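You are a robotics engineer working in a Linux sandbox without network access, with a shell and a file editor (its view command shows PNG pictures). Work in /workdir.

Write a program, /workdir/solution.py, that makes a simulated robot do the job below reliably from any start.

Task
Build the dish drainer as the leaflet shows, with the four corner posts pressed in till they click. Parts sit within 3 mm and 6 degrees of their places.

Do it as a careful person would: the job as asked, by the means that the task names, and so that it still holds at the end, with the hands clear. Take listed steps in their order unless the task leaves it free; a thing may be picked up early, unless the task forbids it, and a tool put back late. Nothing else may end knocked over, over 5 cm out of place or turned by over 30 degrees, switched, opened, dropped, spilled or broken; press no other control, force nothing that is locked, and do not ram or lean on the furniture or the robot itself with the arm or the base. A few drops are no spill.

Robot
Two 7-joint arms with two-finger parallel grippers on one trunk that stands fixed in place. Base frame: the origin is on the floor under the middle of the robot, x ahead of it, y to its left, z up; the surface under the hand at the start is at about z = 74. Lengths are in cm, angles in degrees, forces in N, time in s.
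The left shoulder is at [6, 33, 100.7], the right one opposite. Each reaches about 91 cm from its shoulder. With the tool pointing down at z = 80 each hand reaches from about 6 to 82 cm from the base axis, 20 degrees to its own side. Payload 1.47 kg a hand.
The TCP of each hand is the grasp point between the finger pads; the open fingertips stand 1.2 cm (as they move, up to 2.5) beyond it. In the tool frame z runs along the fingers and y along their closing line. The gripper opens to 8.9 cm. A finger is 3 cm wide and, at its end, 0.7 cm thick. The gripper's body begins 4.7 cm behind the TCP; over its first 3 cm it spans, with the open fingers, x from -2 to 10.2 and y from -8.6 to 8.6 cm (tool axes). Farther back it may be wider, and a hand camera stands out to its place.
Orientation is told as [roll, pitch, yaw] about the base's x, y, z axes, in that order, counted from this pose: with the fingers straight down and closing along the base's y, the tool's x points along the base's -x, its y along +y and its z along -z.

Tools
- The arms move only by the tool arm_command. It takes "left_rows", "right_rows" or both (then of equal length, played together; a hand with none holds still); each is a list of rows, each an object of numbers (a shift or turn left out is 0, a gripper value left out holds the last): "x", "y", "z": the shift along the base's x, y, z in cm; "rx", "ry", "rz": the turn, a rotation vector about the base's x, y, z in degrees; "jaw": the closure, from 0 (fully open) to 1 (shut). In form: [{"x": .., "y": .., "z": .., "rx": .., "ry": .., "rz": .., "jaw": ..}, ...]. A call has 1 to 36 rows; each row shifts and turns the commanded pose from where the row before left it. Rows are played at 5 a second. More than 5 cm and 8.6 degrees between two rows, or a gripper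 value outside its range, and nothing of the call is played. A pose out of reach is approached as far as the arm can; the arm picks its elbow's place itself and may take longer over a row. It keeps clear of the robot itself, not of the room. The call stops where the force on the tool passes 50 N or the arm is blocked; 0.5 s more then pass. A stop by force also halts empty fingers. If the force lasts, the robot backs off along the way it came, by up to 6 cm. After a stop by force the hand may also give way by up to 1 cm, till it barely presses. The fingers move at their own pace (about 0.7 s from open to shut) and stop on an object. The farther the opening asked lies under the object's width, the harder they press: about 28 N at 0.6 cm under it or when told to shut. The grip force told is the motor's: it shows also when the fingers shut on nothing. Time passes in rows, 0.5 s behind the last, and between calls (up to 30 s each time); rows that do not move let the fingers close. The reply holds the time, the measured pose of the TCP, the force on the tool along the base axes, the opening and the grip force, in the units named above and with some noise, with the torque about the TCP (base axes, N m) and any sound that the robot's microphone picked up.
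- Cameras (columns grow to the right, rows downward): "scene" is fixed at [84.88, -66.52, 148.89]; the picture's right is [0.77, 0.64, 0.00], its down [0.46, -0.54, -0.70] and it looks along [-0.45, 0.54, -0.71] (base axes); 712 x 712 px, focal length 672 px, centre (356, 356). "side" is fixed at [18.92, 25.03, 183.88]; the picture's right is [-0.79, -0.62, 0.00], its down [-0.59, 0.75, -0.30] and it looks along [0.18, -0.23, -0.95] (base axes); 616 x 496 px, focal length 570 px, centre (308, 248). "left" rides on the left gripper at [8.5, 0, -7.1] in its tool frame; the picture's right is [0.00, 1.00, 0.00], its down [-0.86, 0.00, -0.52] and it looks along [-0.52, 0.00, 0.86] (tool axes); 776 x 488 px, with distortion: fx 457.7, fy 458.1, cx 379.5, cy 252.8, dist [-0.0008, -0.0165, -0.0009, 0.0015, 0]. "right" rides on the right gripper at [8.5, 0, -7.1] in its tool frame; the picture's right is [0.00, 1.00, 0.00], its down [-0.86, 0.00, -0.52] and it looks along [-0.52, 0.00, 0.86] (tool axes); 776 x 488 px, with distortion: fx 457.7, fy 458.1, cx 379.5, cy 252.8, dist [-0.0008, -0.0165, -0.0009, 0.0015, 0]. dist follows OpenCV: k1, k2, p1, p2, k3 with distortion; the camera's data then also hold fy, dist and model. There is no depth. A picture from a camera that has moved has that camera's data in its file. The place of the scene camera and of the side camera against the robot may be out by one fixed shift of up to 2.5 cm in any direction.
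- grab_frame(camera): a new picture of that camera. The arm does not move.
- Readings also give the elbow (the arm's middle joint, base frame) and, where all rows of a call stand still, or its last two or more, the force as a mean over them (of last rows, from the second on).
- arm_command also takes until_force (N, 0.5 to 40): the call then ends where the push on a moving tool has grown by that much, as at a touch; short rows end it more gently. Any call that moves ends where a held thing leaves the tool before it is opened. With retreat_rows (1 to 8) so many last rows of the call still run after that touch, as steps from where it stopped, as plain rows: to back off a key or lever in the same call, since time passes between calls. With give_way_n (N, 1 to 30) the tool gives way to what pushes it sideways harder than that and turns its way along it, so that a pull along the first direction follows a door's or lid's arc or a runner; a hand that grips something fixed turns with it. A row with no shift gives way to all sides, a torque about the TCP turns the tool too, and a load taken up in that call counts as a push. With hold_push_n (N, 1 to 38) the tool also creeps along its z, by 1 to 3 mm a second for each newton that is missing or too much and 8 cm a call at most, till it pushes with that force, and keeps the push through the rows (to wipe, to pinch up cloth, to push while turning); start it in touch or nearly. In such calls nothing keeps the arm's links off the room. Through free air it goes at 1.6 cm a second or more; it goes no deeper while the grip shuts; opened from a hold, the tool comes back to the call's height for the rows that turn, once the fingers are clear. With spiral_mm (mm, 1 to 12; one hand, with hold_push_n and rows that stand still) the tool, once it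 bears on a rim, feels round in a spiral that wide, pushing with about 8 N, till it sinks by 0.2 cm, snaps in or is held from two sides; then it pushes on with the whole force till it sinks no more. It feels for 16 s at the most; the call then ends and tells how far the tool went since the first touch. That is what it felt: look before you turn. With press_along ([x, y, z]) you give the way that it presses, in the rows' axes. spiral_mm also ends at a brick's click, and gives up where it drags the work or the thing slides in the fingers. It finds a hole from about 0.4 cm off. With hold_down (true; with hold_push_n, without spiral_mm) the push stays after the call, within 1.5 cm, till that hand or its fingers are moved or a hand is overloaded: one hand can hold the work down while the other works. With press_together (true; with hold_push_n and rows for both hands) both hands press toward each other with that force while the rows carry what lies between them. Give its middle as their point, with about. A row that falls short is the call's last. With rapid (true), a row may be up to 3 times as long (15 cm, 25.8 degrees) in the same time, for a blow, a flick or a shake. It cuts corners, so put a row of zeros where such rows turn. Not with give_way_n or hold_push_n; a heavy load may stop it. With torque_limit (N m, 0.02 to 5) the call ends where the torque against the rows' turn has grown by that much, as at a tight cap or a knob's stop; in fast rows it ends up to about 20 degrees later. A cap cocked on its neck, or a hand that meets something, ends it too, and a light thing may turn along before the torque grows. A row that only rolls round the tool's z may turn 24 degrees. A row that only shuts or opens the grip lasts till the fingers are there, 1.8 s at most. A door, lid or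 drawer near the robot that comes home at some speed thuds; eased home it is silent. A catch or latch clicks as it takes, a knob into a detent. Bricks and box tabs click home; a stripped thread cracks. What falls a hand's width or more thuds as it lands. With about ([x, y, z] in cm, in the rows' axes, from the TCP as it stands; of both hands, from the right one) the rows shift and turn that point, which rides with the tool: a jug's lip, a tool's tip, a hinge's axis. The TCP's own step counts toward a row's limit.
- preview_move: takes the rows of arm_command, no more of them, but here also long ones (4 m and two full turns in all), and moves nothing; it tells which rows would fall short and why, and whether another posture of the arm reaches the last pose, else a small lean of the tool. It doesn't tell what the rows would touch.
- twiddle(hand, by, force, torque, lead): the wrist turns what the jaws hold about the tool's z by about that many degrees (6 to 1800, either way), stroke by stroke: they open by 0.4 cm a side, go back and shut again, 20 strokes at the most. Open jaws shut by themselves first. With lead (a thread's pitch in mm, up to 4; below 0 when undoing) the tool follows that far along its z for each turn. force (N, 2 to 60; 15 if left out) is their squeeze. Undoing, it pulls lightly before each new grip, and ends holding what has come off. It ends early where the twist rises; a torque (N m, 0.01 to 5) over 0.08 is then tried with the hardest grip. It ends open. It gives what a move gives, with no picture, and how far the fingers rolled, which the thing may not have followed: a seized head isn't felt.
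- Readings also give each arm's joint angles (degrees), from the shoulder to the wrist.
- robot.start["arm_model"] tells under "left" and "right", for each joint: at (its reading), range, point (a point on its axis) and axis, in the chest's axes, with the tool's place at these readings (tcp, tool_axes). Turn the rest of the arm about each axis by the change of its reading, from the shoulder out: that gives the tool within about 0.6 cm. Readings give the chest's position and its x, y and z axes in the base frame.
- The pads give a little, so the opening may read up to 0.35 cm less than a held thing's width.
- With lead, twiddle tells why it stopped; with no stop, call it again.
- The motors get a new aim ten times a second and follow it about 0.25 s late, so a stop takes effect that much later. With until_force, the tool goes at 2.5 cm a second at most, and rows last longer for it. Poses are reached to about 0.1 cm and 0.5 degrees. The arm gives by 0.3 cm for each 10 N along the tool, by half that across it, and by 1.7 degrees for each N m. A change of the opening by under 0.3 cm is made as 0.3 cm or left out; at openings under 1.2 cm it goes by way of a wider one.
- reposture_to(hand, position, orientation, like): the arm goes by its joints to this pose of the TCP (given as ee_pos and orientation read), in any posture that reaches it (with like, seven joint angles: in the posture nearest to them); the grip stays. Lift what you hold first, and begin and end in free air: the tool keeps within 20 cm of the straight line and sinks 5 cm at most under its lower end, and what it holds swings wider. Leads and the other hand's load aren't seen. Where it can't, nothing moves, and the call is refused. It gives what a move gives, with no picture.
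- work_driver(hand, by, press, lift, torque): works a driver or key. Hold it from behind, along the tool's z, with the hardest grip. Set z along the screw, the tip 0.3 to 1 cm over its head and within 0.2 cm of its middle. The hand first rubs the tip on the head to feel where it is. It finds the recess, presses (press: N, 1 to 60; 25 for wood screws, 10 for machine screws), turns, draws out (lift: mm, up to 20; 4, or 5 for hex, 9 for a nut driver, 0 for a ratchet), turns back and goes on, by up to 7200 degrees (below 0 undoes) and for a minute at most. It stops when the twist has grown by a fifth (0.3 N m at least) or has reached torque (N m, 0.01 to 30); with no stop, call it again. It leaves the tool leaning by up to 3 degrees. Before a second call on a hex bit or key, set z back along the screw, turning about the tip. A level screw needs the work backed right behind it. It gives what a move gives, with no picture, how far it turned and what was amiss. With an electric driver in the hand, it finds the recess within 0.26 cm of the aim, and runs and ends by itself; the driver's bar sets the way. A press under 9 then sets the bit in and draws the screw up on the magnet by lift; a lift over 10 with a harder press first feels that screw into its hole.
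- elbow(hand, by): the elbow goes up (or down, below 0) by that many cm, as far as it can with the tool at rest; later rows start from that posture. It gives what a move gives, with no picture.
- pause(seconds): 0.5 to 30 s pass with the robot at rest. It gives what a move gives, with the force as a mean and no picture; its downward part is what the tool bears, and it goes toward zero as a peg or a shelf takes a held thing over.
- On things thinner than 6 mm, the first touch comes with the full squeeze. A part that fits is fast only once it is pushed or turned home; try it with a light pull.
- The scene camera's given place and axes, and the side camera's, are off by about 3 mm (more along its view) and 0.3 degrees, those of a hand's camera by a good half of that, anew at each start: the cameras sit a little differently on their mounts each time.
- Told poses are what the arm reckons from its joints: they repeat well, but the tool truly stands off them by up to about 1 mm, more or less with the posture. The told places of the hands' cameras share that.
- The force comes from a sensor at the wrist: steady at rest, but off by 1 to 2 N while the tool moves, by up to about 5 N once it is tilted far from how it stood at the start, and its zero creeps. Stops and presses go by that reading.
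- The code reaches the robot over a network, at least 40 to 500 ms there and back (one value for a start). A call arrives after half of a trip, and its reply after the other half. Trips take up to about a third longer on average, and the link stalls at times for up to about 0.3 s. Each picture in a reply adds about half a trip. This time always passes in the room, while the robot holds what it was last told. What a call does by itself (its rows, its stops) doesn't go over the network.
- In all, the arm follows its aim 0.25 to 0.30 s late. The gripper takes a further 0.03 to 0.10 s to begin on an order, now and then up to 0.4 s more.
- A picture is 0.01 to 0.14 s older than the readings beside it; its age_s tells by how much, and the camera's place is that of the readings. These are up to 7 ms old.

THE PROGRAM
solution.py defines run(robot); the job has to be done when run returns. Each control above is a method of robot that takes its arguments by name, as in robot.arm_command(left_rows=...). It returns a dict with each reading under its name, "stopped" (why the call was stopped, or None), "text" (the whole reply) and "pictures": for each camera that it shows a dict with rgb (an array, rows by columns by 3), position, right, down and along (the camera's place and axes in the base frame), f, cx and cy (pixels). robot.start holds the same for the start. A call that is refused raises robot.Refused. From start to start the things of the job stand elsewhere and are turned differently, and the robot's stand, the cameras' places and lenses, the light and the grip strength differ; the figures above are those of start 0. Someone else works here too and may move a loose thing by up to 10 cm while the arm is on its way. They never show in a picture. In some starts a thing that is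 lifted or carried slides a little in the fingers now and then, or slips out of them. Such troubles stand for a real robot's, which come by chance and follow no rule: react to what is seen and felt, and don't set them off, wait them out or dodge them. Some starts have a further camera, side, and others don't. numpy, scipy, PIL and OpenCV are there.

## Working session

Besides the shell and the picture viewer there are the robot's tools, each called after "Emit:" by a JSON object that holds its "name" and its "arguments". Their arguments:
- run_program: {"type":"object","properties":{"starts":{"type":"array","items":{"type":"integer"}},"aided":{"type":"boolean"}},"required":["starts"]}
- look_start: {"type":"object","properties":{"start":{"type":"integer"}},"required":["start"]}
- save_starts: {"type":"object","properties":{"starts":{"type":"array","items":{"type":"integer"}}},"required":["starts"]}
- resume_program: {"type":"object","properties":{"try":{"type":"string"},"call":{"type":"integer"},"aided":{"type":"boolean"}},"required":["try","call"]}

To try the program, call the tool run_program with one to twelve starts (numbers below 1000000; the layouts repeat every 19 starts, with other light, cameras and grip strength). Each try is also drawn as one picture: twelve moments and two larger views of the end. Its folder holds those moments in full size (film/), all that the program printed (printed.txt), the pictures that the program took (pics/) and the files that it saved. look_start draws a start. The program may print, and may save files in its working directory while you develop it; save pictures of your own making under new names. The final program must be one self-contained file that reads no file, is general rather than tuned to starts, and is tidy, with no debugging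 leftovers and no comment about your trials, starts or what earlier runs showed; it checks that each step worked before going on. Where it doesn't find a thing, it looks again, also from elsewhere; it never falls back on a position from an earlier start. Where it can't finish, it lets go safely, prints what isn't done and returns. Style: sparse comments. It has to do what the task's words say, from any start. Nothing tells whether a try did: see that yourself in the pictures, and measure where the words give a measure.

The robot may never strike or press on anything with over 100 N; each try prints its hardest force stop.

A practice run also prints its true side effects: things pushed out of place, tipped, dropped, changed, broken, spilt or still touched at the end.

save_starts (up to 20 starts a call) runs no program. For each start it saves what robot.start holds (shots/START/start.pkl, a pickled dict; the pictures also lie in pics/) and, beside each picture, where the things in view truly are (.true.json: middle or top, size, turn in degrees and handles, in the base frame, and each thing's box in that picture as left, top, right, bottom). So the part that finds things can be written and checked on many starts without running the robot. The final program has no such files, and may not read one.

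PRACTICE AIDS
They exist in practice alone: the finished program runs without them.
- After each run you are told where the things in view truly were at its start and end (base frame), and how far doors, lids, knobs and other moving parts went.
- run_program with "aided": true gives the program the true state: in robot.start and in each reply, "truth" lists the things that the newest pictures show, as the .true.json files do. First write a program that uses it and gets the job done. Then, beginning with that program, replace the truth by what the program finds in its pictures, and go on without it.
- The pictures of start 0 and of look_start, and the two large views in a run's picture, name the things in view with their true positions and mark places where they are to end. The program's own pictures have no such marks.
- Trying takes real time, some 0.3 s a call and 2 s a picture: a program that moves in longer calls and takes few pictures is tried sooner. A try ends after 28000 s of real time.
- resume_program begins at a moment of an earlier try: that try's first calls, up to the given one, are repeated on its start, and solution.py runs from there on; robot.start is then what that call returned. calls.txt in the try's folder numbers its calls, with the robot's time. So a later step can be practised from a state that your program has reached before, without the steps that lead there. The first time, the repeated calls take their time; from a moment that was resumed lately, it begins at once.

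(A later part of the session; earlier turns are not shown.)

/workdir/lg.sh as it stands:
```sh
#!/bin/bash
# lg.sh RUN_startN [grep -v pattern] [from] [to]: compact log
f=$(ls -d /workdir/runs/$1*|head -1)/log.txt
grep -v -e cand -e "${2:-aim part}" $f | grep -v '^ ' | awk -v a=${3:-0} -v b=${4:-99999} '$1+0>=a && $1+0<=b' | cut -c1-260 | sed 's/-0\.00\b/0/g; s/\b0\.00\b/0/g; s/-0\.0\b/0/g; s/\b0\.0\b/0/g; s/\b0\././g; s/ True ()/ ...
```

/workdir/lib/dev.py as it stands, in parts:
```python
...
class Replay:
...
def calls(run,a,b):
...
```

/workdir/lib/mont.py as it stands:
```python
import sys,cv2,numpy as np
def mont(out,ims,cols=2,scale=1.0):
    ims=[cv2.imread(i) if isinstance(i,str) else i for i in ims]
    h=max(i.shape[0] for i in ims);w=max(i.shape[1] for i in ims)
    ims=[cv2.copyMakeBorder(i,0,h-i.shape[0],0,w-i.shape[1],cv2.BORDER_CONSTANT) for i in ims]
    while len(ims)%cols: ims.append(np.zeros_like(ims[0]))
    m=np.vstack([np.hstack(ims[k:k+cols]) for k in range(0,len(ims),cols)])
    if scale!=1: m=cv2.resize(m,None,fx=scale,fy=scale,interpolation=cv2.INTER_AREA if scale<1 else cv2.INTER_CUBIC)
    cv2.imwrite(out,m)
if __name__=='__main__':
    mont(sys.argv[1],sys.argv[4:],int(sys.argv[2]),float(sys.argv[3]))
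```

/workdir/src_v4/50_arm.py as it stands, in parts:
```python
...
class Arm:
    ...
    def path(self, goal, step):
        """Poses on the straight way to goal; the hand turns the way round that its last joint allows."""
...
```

```bash
cd /workdir && grep -e "cand runner" runs/018_start24/log.txt | cut -c1-120; python - <<'EOF'
import sys,glob; sys.path.insert(0,'lib')
from dev import *
calls('018_start24',24,35)
fs=sorted(glob.glob('runs/018_start24/pics/*left.png')); print(fs)
mont('v/a.png',[cv2.imread(f) for f in fs[4:7]],3,.7)
print(); calls('018_start47',63,122)
EOF
```

```text
35   cand runner 1.03 <62.02 33.26 74.00|-0.0 -0.0 98.3> 0.82
35   cand runner 0.89 <62.02 33.26 74.00|-0.0 -0.0 98.3> 0.82
35   cand runner 0.88 <61.66 35.73 74.00|-0.0 0.0 98.3> 0.61
35   cand runner 0.94 <61.30 33.16 75.15|57.8 2.9 96.5> 0.70
35   cand runner 0.91 <61.50 33.20 74.84|58.3 0.4 98.2> 0.75
35   cand runner 0.76 <61.86 30.71 74.86|58.2 0.2 98.4> 0.71
35   cand runner 0.89 <62.06 33.26 74.03|-2.0 0.1 98.2> 0.87
35   cand runner 0.74 <62.43 30.77 74.04|-2.3 0.1 98.2> 0.69
35   cand runner 0.50 <11.67 18.14 74.00|-0.0 0.0 85.6> 0.01
35   cand runner 0.82 <61.47 33.15 74.86|60.2 -0.1 98.4> 0.73
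35   cand runner 0.68 <60.84 34.95 75.45|58.9 -0.3 98.4> 0.64
35   cand runner 0.50 <14.47 12.26 74.50|123.7 -1.7 89.0> 0.59
24 l arm_c  19 5.6 2.3 0.6 -12.8 -4.3 99.1 [46.25, 0.36, 93.69] [0.0, 0.0, -0.1] 8.87  
25 look 033_left.png
26 l arm_c  19 1.2 5.9 -0.5 1.4 13.5 99.7 [47.43, 6.29, 93.14] [0.2, 0.2, -0.2] 8.87  
27 look 036_left.png
28 l arm_c  13 -6.8 37.9 7.2 0.2 0.1 42.9 [40.7, 44.22, 100.39] [-0.2, 0.0, 0.0] 8.87  
29 look 038_left.png
30 l elbow {'hand': 'left', 'by': 8} 0  [40.71, 44.18, 100.36] [-0.2, 0.2, 0.1] 8.87  
31 l arm_c  19 6.3 -8.3 1.1 8.2 -11.1 -99.4 [46.98, 35.87, 101.4] [0.0, 0.2, 0.0] 8.87  
32 look 042_left.png
33 l elbow {'hand': 'left', 'by': 8} 0  [46.98, 35.87, 101.39] [0.1, 0.3, -0.2] 8.87  
34 l arm_c  19 -5.1 -9.2 -1.0 6.9 12.2 -99.3 [41.93, 26.74, 100.33] [-0.1, 0.0, -0.3] 8.87  
35 look 046_left.png
['runs/018_start24/pics/000_left.png', 'runs/018_start24/pics/031_left.png', 'runs/018_start24/pics/033_left.png', 'runs/018_start24/pics/036_left.png', 'runs/018_start24/pics/038_left.png', 'runs/018_start24/pics/042_left.png', 'runs/018_start24/pics/046_left.png', 'runs/018_start24/pics/052_left.png', 'runs/018_start24/pics/054_left.png', 'runs/018_start24/pics/059_left.png', 'runs/018_start24/pics/065_left.png', 'runs/018_start24/pics/068_left.png', 'runs/018_start24/pics/074_left.png']

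63 look 080_left.png
64 r elbow {'hand': 'right', 'by': 8} 0  [46.07, -25.73, 102.34] [-0.6, -0.2, -0.1] 8.87  
65 r arm_c  23 -1.3 -33.8 0.7 -33.3 -9.0 118.6 [44.78, -59.54, 103.0] [-0.5, -0.1, 0.0] 8.87  
66 l arm_c  1 jaw 0.58 [61.33, -1.38, 83.4] [-0.1, 0.4, 0.2] 3.65  
67 l arm_c  12 14.9 30.1 3.7 0.2 -0.7 59.5 [76.18, 28.76, 87.16] [0.0, 0.6, 0.1] 3.65  
68 look 086_left.png
69 l arm_c  15 6.0 3.4 -2.8 -8.7 -21.9 -61.9 [82.12, 32.12, 84.28] [-0.3, 0.1, -0.1] 3.65  
70 look 088_left.png
71 l arm_c  2 -0.9 0.2 -4.5 -0.3 -5.9 0.1 [81.33, 32.27, 79.86] [-0.4, 0.4, -0.2] 3.65  
72 l arm_c {'until_force': 6} 2 0.6 0.0 -1.9 0.0 0.0 0.0 [81.91, 32.28, 78.07] [0.7, 0.3, 2.8] 3.65  
73 l arm_c {'until_force': 3} 8 0.3 0.0 -0.9 0.0 0.0 0.0 [82.02, 32.39, 77.61] [0.7, 0.7, 1.3] 3.65 stopped in row 8 (left hand): the force on the tool changed by as much as was asked; the c 
74 l arm_c  1 0.0 0.0 0.2 0.0 0.0 0.0 [81.92, 32.31, 77.84] [0.4, 0.7, 0.4] 3.65  
75 l arm_c  1 jaw 1.00 [81.95, 32.3, 78.05] [-0.1, 0.7, 2.7] 0.0  
76 l arm_c  1 jaw 0.58 [81.94, 32.33, 77.85] [0.4, 0.8, 1.5] 3.68  
77 l arm_c  2 -1.2 0.0 3.8 0.0 0.0 0.0 [80.75, 32.27, 81.61] [0.0, 0.2, 0.1] 3.68  
78 l arm_c  1 jaw 0.00 [80.85, 32.28, 81.71] [2.7, 0.2, 1.2] 8.84  
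79 l arm_c  10 -7.5 -7.9 14.3 12.7 18.8 -8.5 [73.3, 24.36, 95.96] [-0.5, 0.0, 0.6] 8.87  
80 look 100_left.png
81 l arm_c  19 7.7 5.5 0.8 -7.8 -11.7 99.6 [80.91, 29.83, 96.76] [-0.2, 0.4, 0.1] 8.87  
82 look 102_left.png
83 l arm_c  19 -7.0 6.0 -0.8 -7.1 11.8 99.4 [73.88, 35.83, 95.97] [-0.5, 0.3, 0.0] 8.87  
84 look 105_left.png
85 l arm_c  1 jaw 0.67 [73.88, 35.82, 95.98] [-0.3, 0.3, 0.0] 2.84  
86 l arm_c  22 2.4 -7.2 -8.8 -5.8 4.9 -131.9 [76.26, 28.63, 87.16] [-0.3, 0.3, 0.2] 2.84  
87 look 109_left.png
88 l arm_c  15 7.5 4.0 -2.9 6.6 -19.7 -65.7 [83.71, 32.68, 84.33] [-0.4, 0.1, -0.3] 2.84  
89 look 111_left.png
90 l arm_c  2 -1.1 0.3 -5.1 -1.1 -7.9 0.4 [82.67, 32.95, 79.11] [-0.1, -0.2, 0.2] 2.84  
91 l arm_c {'until_force': 6} 2 0.8 -0.2 -1.8 0.0 0.0 0.0 [83.46, 32.76, 77.36] [-0.3, 0.2, -0.2] 2.84  
92 l arm_c {'until_force': 3} 8 0.4 -0.1 -0.8 0.0 0.0 0.0 [83.69, 32.74, 77.07] [0.1, 0.1, 0.5] 2.84 stopped in row 6 (left hand): the force on the tool changed by as much as was asked; the c 
93 l arm_c  1 0.0 0.0 0.1 0.0 0.0 0.0 [83.68, 32.74, 77.08] [-0.1, 0.1, 0.2] 2.84  
94 l arm_c  1 jaw 1.00 [83.73, 32.72, 77.62] [-0.4, 0.7, 3.4] 0.0 stopped in row 1 (left hand): the force on the tool passed its limit at 50 N (the readings 
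95 l arm_c  1 jaw 0.67 [83.64, 32.71, 77.49] [-0.3, 0.1, 0.0] 2.87  
96 l arm_c  3 -1.6 0.3 3.7 0.0 0.0 0.0 [81.96, 32.98, 81.08] [-0.3, 0.0, -0.1] 2.87  
97 l arm_c  1 jaw 0.00 [81.99, 33.0, 81.12] [-0.1, 0.2, 0.1] 8.87  
98 l arm_c  10 -8.5 -8.6 14.9 0.2 26.6 -2.5 [73.56, 24.37, 96.04] [-0.2, 0.3, 0.1] 8.87  
99 look 122_left.png
100 l arm_c  19 7.3 5.4 0.7 -7.9 -11.1 99.4 [80.88, 29.8, 96.77] [-0.3, 0.2, 0.1] 8.87  
101 look 125_left.png
102 l arm_c  19 -6.9 5.9 -0.8 -6.2 12.0 99.6 [73.97, 35.64, 96.08] [-0.6, 0.5, 0.1] 8.87  
103 look 127_left.png
104 l arm_c  1 jaw 0.67 [73.96, 35.65, 96.05] [-0.5, 0.5, 0.1] 2.87  
105 l arm_c  16 2.4 -5.5 -8.9 -5.7 2.8 -86.6 [76.36, 30.18, 87.18] [-0.2, 0.2, 0.3] 2.87  
106 look 131_left.png
107 l arm_c  16 8.6 -1.4 -2.7 -1.8 -26.9 64.6 [84.95, 28.82, 84.54] [-0.2, 0.3, 0.0] 2.87  
108 look 133_left.png
109 l arm_c  2 -1.5 0.5 -5.0 -2.6 -8.7 0.1 [83.54, 29.29, 79.59] [0.0, 0.1, -0.2] 2.87  
110 l arm_c {'until_force': 6} 2 1.0 -0.3 -1.7 0.0 0.0 0.0 [84.5, 29.01, 77.77] [-0.4, 0.2, -0.1] 2.87  
111 l arm_c {'until_force': 3} 8 0.4 -0.1 -0.8 0.0 0.0 0.0 [84.78, 28.92, 77.35] [-0.2, 0.2, 0.4] 2.87 stopped in row 6 (left hand): the force on the tool changed by as much as was asked; the c 
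112 l arm_c  1 0.0 0.0 0.1 0.0 0.0 0.0 [84.71, 29.02, 77.34] [-0.3, 0.2, 0.2] 2.87  
113 l arm_c  1 jaw 1.00 [84.84, 29.01, 77.89] [-0.9, 0.9, 4.9] 0.0  
114 l arm_c  1 jaw 0.67 [84.82, 29.01, 77.91] [-0.2, 0.2, 0.0] 2.87  
115 l arm_c  3 -1.9 0.5 3.5 0.0 0.0 0.0 [82.86, 29.52, 80.89] [-0.3, 0.1, 0.0] 2.87  
116 l arm_c  1 jaw 0.00 [82.87, 29.53, 80.9] [-0.3, 0.2, -0.1] 8.87  
117 l arm_c  12 -9.0 5.7 15.1 -8.0 28.0 19.1 [73.76, 35.22, 96.02] [-0.3, 0.4, 0.0] 8.87  
118 look 144_left.png
119 l arm_c  19 7.1 -5.9 0.7 7.3 -11.8 -99.5 [80.85, 29.3, 96.73] [-0.4, 0.1, 0.2] 8.87  
120 look 147_left.png
121 l arm_c  19 -7.4 -5.2 -0.8 8.0 11.3 -99.5 [73.38, 24.1, 95.97] [-0.1, 0.4, 0.1] 8.87  
122 look 149_left.png
```

View /workdir/v/a.png

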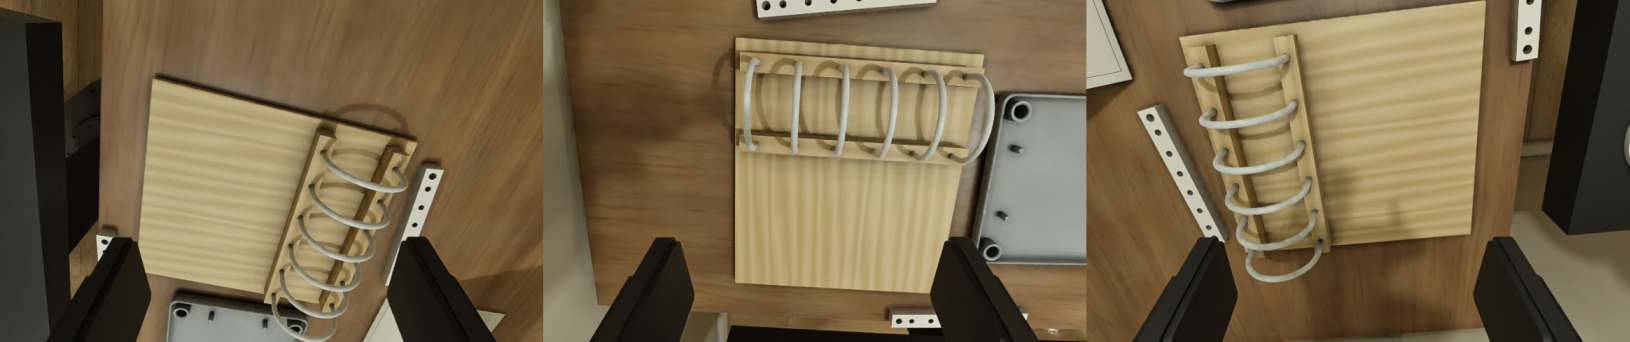

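```bash
cd /workdir && for k in runner holder; do grep -h "loose $k" runs/01[2-8]_*/log.txt | awk '{print $NF}' | sort | tr '\n' ' '; echo; done; grep -h " found" runs/01[0-8]_*/log.txt | cut -c1-90; grep -h "pre runner" runs/01[6-8]_*/log.txt | cut -c1-130 | awk '{print $4,$7,$8,$9,$10,$11,$13,$15,$16,$17}' | sed 's/-0\.0\b/0/g; s/\b0\.0\b/0/g; s/\b0\././g' | awk '{split($4,a,"|"); if (a[2]>2||a[2]<-2) print}'; grep -A1 "  straighten" runs/018_start{26,29,34,28}/log.txt -h | grep -v '^--' | paste - - | cut -c1-150
```

```text
0.23 0.59 0.62 0.67 0.68 0.69 0.69 0.69 0.70 0.70 0.71 0.71 0.71 0.72 0.72 0.72 0.72 0.73 0.73 0.73 0.73 0.73 0.73 0.73 0.74 0.74 0.74 0.75 0.75 0.76 0.76 0.76 0.77 0.77 0.77 0.77 0.78 0.78 0.78 0.79 0.79 0.79 0.80 0.80 0.80 0.80 0.80 0.81 0.81 0.81 0.82 0.82 0.83 0.83 0.83 0.84 0.84 0.84 0.84 0.85 0.85 0.85 0.85 0.85 0.86 0.86 0.86 0.86 0.86 0.86 0.87 0.87 0.88 0.88 0.88 0.89 
0.62 0.63 0.64 0.64 0.64 0.64 0.65 0.66 0.66 0.66 0.67 0.68 0.68 0.68 0.70 0.70 0.70 0.70 0.70 0.70 0.70 0.71 0.71 0.72 0.72 0.72 0.73 0.73 0.73 0.73 0.73 0.73 0.75 0.75 0.75 0.75 0.76 0.76 
52 found runner 0.75 <63.23 33.53 75.07|89.8 -0.1 98.6>
155 found hoop 0.29 <45.71 14.47 74.93|116.0 82.2 -0.8>
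162 found hoop 0.86 <35.57 12.71 74.49|-173.4 89.6 -115.6>
356 found rail 0.73 <40.18 -2.35 81.34|0.1 -0.0 -95.0>
130 found hoop 0.45 <83.65 19.87 74.74|76.0 76.1 -95.7>
137 found hoop 0.45 <83.65 19.87 74.74|76.0 76.1 -95.7>
144 found hoop 0.45 <83.65 19.87 74.74|76.0 76.1 -95.7>
151 found hoop 0.45 <83.65 19.87 74.74|76.0 76.1 -95.7>
158 found hoop 0.45 <83.65 19.87 74.74|76.0 76.1 -95.7>
410 found peg 0.49 <55.04 0.04 75.65|-87.7 90.0 0.0>
417 found peg 0.49 <55.04 0.04 75.65|-87.7 90.0 0.0>
425 found peg 0.49 <55.04 0.04 75.65|-87.7 90.0 0.0>
433 found peg 0.51 <52.83 -57.17 75.37|44.5 86.7 -47.3>
441 found peg 0.51 <52.83 -57.17 75.37|44.5 86.7 -47.3>
474 found peg 0.37 <54.27 9.05 75.65|97.9 90.0 0.0>
481 found peg 0.37 <54.27 9.05 75.65|97.9 90.0 0.0>
489 found peg 0.37 <54.27 9.05 75.65|97.9 90.0 0.0>
497 found peg 0.57 <75.76 -57.43 76.32|-177.7 87.2 94.4>
529 found peg 0.37 <54.12 8.62 75.65|94.6 90.0 0.0>
536 found peg 0.37 <54.12 8.62 75.65|94.6 90.0 0.0>
544 found peg 0.37 <54.12 8.62 75.65|94.6 90.0 0.0>
553 found peg 0.43 <81.58 -53.95 74.50|-177.6 88.8 4.7>
562 found peg 0.43 <81.58 -53.95 74.50|-177.6 88.8 4.7>
590 found peg 0.43 <59.23 18.97 74.20|164.3 88.8 157.0>
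597 found peg 0.43 <59.23 18.97 74.20|164.3 88.8 157.0>
605 found peg 0.43 <59.23 18.97 74.20|164.3 88.8 157.0>
613 found peg 0.43 <59.23 18.97 74.20|164.3 88.8 157.0>
621 found peg 0.47 <80.17 -63.35 74.65|-89.9 90.0 0.0>
636 found peg 0.45 <52.59 -63.97 75.67|106.5 89.6 -166.6>
643 found peg 0.52 <52.83 -57.19 75.34|16.7 88.0 -75.4>
650 found peg 0.52 <52.83 -57.19 75.34|16.7 88.0 -75.4>
658 found peg 0.52 <52.83 -57.19 75.34|16.7 88.0 -75.4>
667 found peg 0.52 <52.83 -57.19 75.34|16.7 88.0 -75.4>
685 found peg 0.53 <52.95 -63.14 74.67|179.1 86.0 -91.4>
692 found peg 0.53 <52.95 -63.14 74.67|179.1 86.0 -91.4>
699 found peg 0.53 <52.95 -63.14 74.67|179.1 86.0 -91.4>
708 found peg 0.53 <52.95 -63.14 74.67|179.1 86.0 -91.4>
715 found peg 0.53 <52.95 -63.14 74.67|179.1 86.0 -91.4>
730 found peg 0.45 <52.60 -63.98 75.65|-86.9 90.0 0.0>
737 found peg 0.58 <76.01 -57.72 76.12|-144.5 86.1 129.5>
751 found peg 0.45 <52.55 -63.97 75.75|175.0 88.7 -98.3>
758 found peg 0.51 <52.77 -57.22 75.32|66.9 83.0 -24.8>
766 found peg 0.51 <52.77 -57.22 75.32|66.9 83.0 -24.8>
774 found peg 0.51 <52.77 -57.22 75.32|66.9 83.0 -24.8>
781 found peg 0.51 <52.77 -57.22 75.32|66.9 83.0 -24.8>
67 found runner 0.38 <42.26 36.88 74.94|124.9 0.8 90.5>
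74 found runner 0.49 <67.42 -17.31 74.85|9.0 1.9 -1.7>
81 found runner 0.49 <67.42 -17.31 74.85|9.0 1.9 -1.7>
89 found runner 0.49 <67.42 -17.31 74.85|9.0 1.9 -1.7>
96 found runner 0.49 <67.42 -17.31 74.85|9.0 1.9 -1.7>
110 found runner 0.61 <61.37 -3.91 74.72|0.0 0.0 90.0>
129 found hoop 0.22 <60.22 16.55 79.85|0.9 0.1 97.0>
136 found hoop 0.22 <60.22 16.55 79.85|0.9 0.1 97.0>
144 found hoop 0.25 <29.84 -23.17 74.30|83.5 90.0 0.0>
153 found hoop 0.28 <30.24 42.08 74.18|14.8 80.4 98.7>
161 found hoop 0.45 <73.94 -50.05 74.48|-114.6 76.3 157.9>
211 found hoop 0.41 <64.99 52.59 76.14|-1.3 0.3 91.3>
218 found hoop 0.41 <64.99 52.59 76.14|-1.3 0.3 91.3>
225 found hoop 0.41 <64.99 52.59 76.14|-1.3 0.3 91.3>
233 found hoop 0.41 <64.99 52.59 76.14|-1.3 0.3 91.3>
240 found hoop 0.41 <64.99 52.59 76.14|-1.3 0.3 91.3>
227 found divider 0.38 <33.89 -5.93 74.15|90.0 -0.0 89.3>
234 found divider 0.64 <77.57 -63.35 75.67|99.3 4.0 -177.3>
165 found hoop 0.38 <59.33 42.27 76.66|-0.7 7.6 82.9>
172 found hoop 0.38 <59.33 42.27 76.66|-0.7 7.6 82.9>
179 found hoop 0.38 <59.33 42.27 76.66|-0.7 7.6 82.9>
187 found hoop 0.38 <59.33 42.27 76.66|-0.7 7.6 82.9>
195 found hoop 0.38 <59.33 42.27 76.66|-0.7 7.6 82.9>
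    raise Lost(f'a {part.kind} is not to be found')
<run_path>.Lost: a hoop is not to be found
118 found runner 0.88 <26.64 14.63 74.58|-0.1 -3.5 89.3>
219 found hoop 0.24 <49.77 36.59 78.12|-16.1 7.3 85.3>
227 found hoop 0.24 <49.77 36.59 78.12|-16.1 7.3 85.3>
234 found hoop 0.32 <50.20 39.79 76.18|-150.8 82.1 -88.8>
242 found hoop 0.40 <66.23 -4.94 75.58|149.6 82.7 59.4>
253 found hoop 0.40 <66.23 -4.94 75.58|149.6 82.7 59.4>
    raise Lost(f'a {part.kind} is not to be found')
<run_path>.Lost: a hoop is not to be found
121 found hoop 0.28 <86.39 9.26 74.83|36.2 82.8 -168.6>
128 found hoop 0.28 <86.39 9.26 74.83|36.2 82.8 -168.6>
136 found hoop 0.36 <85.37 -4.61 75.20|25.0 84.7 -157.4>
144 found hoop 0.36 <85.37 -4.61 75.20|25.0 84.7 -157.4>
153 found hoop 0.45 <51.72 -59.53 73.63|-29.1 86.3 61.5>
360 found rail 0.73 <54.88 -27.17 75.00|-0.0 -0.0 -0.3>
114 found runner 0.87 <26.68 14.63 74.57|-2.0 -3.6 89.3>
127 found runner 0.75 <23.62 28.13 75.11|91.2 0.2 83.8>
60 found runner 0.86 <25.49 14.95 74.09|0.6 0.0 93.9>
304 found post 0.59 <56.71 -9.56 75.25|0.1 0.0 -11.3>
84 found runner 0.74 <84.04 29.55 74.00|0.0 0.0 78.8>
103 found runner 0.79 <85.95 29.05 74.00|-0.0 0.0 74.9>
122 found runner 0.79 <87.09 28.79 74.02|-2.6 0.1 78.1>
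(.36 <.08 -1.71 .09|-13.7 .7 4.0> <14.72 74.53|110.4 -3.3 88.7>
(.42 <-.30 .44 -.41|13.2 -.5 -2.7> <-5.48 2.88|-76.5 9.0 .7>
(.39 <-.00 -.25 -.45|2.6 -6.4 1.1> <-5.45 3.02|-72.8 8.5 7.2>
(.36 <-.20 .29 -.97|-12.5 -2.8 3.8> <-5.63 2.49|-84.5 11.3 11.1>
(.75 <-.02 .07 -.12|3.2 .1 -.1> <36.58 75.07|93.2 .1 97.3>
(.86 <-.04 .13 -.03|3.8 .1 0> <23.70 75.13|93.8 0 83.9>
(.87 <-.15 .10 -.05|2.5 .1 -.1> <65.12 74.05|1.2 -.2 89.0>
(.85 <.05 .04 .00|2.3 0 .1> <71.27 74.00|0 0 89.9>
(.94 <.06 -.19 .08|-5.8 .2 0> <82.96 74.08|-5.8 .2 87.6>
(.88 <.05 -.23 -.07|-7.8 -.2 0> <84.28 73.93|-7.8 -.2 78.8>
(.93 <.04 -.24 .09|-9.2 .1 0> <86.19 74.09|-9.2 .1 75.0>
(.90 <.01 .12 .03|3.0 .1 0> <23.64 75.12|93.0 0 84.0>
459  straighten (0.08 0.01 -0.21) (0.00 -1.30 0.80)	460   drawn (0.10 -0.01 -0.23) (0.30 -1.00 2.80)
464  straighten (0.06 -0.02 -0.21) (-0.10 -1.30 0.80)	465   drawn (0.04 -0.13 -0.22) (0.60 -1.00 2.90)
469  straighten (-0.02 -0.06 -0.20) (-0.20 -1.20 0.70)	470   drawn (0.02 -0.06 -0.22) (0.50 -1.30 2.90)
474  straighten (-0.03 0.01 -0.21) (-0.10 -1.30 0.80)	475   drawn (-0.00 -0.07 -0.23) (0.30 -1.10 2.80)
512  straighten (-0.00 0.02 -0.22) (0.50 0.20 1.00)	513   drawn (-0.04 -0.08 -0.23) (0.10 0.30 3.20)
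523  straighten (0.01 -0.06 -0.22) (0.50 0.30 0.80)	524   drawn (-0.04 -0.03 -0.23) (1.10 0.40 2.90)
528  straighten (0.02 -0.01 -0.21) (0.50 0.30 0.70)	529   drawn (-0.05 0.03 -0.23) (1.60 0.10 3.00)
462  straighten (-0.02 -0.03 -0.19) (-0.40 0.00 0.50)	463   drawn (-0.02 0.14 -0.21) (-0.10 -0.50 2.40)
470  straighten (0.04 -0.03 -0.17) (-0.30 -0.20 0.50)	471   drawn (0.01 -0.07 -0.20) (0.40 -0.30 2.20)
475  straighten (0.05 -0.01 -0.17) (-0.40 0.00 0.70)	476   drawn (0.04 -0.21 -0.21) (-1.30 0.20 2.70)
490  straighten (-0.03 -0.04 -0.18) (-0.80 -0.10 0.80)	491   drawn (-0.05 0.16 -0.22) (-1.30 -0.40 3.20)
105  straighten (0.04 -0.05 -0.09) (0.00 0.10 0.70)	106   drawn (0.03 -0.03 -0.11) (-1.00 0.20 2.50)
110  straighten (0.13 -0.06 -0.09) (-0.20 0.30 0.50)	111   drawn (0.12 -0.02 -0.10) (-0.50 0.30 2.60)
494  straighten (-0.02 0.03 -0.14) (-0.60 1.30 0.30)	495   drawn (0.01 -0.05 -0.14) (-1.50 1.40 2.50)
```

```bash
cd /workdir && ./lg.sh 018_start28 anchor 55 85; python - <<'EOF'
import sys,glob; sys.path.insert(0,'lib')
from dev import *
calls('018_start28',62,72)
r=Replay('018_start28')
fs=[r.file[i] for i in sorted(r.file) if 60<=i<=72]; print(fs)
r2=Replay('018_start47')
mont('v/a.png',[cv2.imread(f) for f in fs[-3:]]+[cv2.imread(r2.file[i]) for i in (68,70,80)],3,.7)
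EOF
```

```text
 release 2.83; check runner .88 196 <.01 .01 0|0 0 -.1>;
57 == runner left 5.45 <2.48 0 2.96|180.0 -15.0 180.0> <-3.20 4.00 .72|0 0 0> direct; pre runner (.85 242) moved <.02 0 .09|-.9 .2 -.1> local <82.90 29.76 74.09|-.9 .2 87.7>; grip 2.12 (.40 .10 1.60) <-.03 -.15 -.11|-.1 0 -.3>; SLID (4.21 .39) wide (54.88 .79) <-.21 -.02 .53|-1.5 0 1.1>; aim part (101.73 .67) wide (110.10 .70) <-.01 -.02 .03|-1.7 -.1 -.3>; aim part (93.11 .65) wide (110.62 .70) <-.05 -.02 .07|-2.4 -.3 -.5>; down 0 miss (0 .04) short .27 (1.80 .10 -.30) True; release 2.76; check runner .90 196 <0 -.04 0|.1 .1 .1>;
81 == hoop left 0 <0 0 8.46|180.0 0 -90.0> <-9.45 0 .72|0 0 0> direct; pre hoop (.79 67) moved <0 .01 0|0 0 -.1> local <8.00 2.05 1.20|0 0 89.9>;
62 l arm_c  15 6.1 3.4 -2.7 -8.5 -21.6 -61.6 [82.29, 32.21, 84.56] [0.5, 0.7, 0.4] 3.73  
63 look 084_left.png
64 l arm_c  2 -0.8 0.1 -4.7 0.0 -0.7 -0.3 [81.44, 32.34, 79.82] [0.0, 0.2, -0.3] 3.73  
65 l arm_c {'until_force': 6} 2 0.6 0.0 -1.9 0.0 0.0 0.0 [82.06, 32.26, 77.87] [-0.2, 0.3, 0.1] 3.73  
66 l arm_c {'until_force': 3} 8 0.3 0.0 -0.9 0.0 0.0 0.0 [82.32, 32.32, 77.32] [-0.1, 0.1, 0.3] 3.73 stopped in row 8 (left hand): the force on the tool changed by as much as was asked; the c 
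67 l arm_c  1 0.0 0.0 0.2 0.0 0.0 0.0 [82.31, 32.32, 77.54] [-0.1, 0.3, -0.3] 3.75  
68 l arm_c  1 jaw 1.00 [82.32, 32.33, 77.6] [0.4, 0.1, 1.6] 2.12  
69 look 091_left.png
70 l arm_c  3 0.0 0.0 3.0 0.0 0.0 0.0 [82.31, 32.26, 80.42] [-0.1, 0.1, 0.0] 2.12  
71 l arm_c  15 -13.0 -31.2 3.4 0.3 13.4 3.3 [69.25, 1.05, 83.95] [0.0, 0.3, 0.3] 2.12  
72 r arm_c  23 11.8 37.8 -3.9 33.6 8.8 -118.6 [56.62, -21.66, 99.06] [-0.3, 0.5, -0.1] 8.88  
['/workdir/runs/018_start28/pics/081_left.png', '/workdir/runs/018_start28/pics/084_left.png', '/workdir/runs/018_start28/pics/091_left.png']
```

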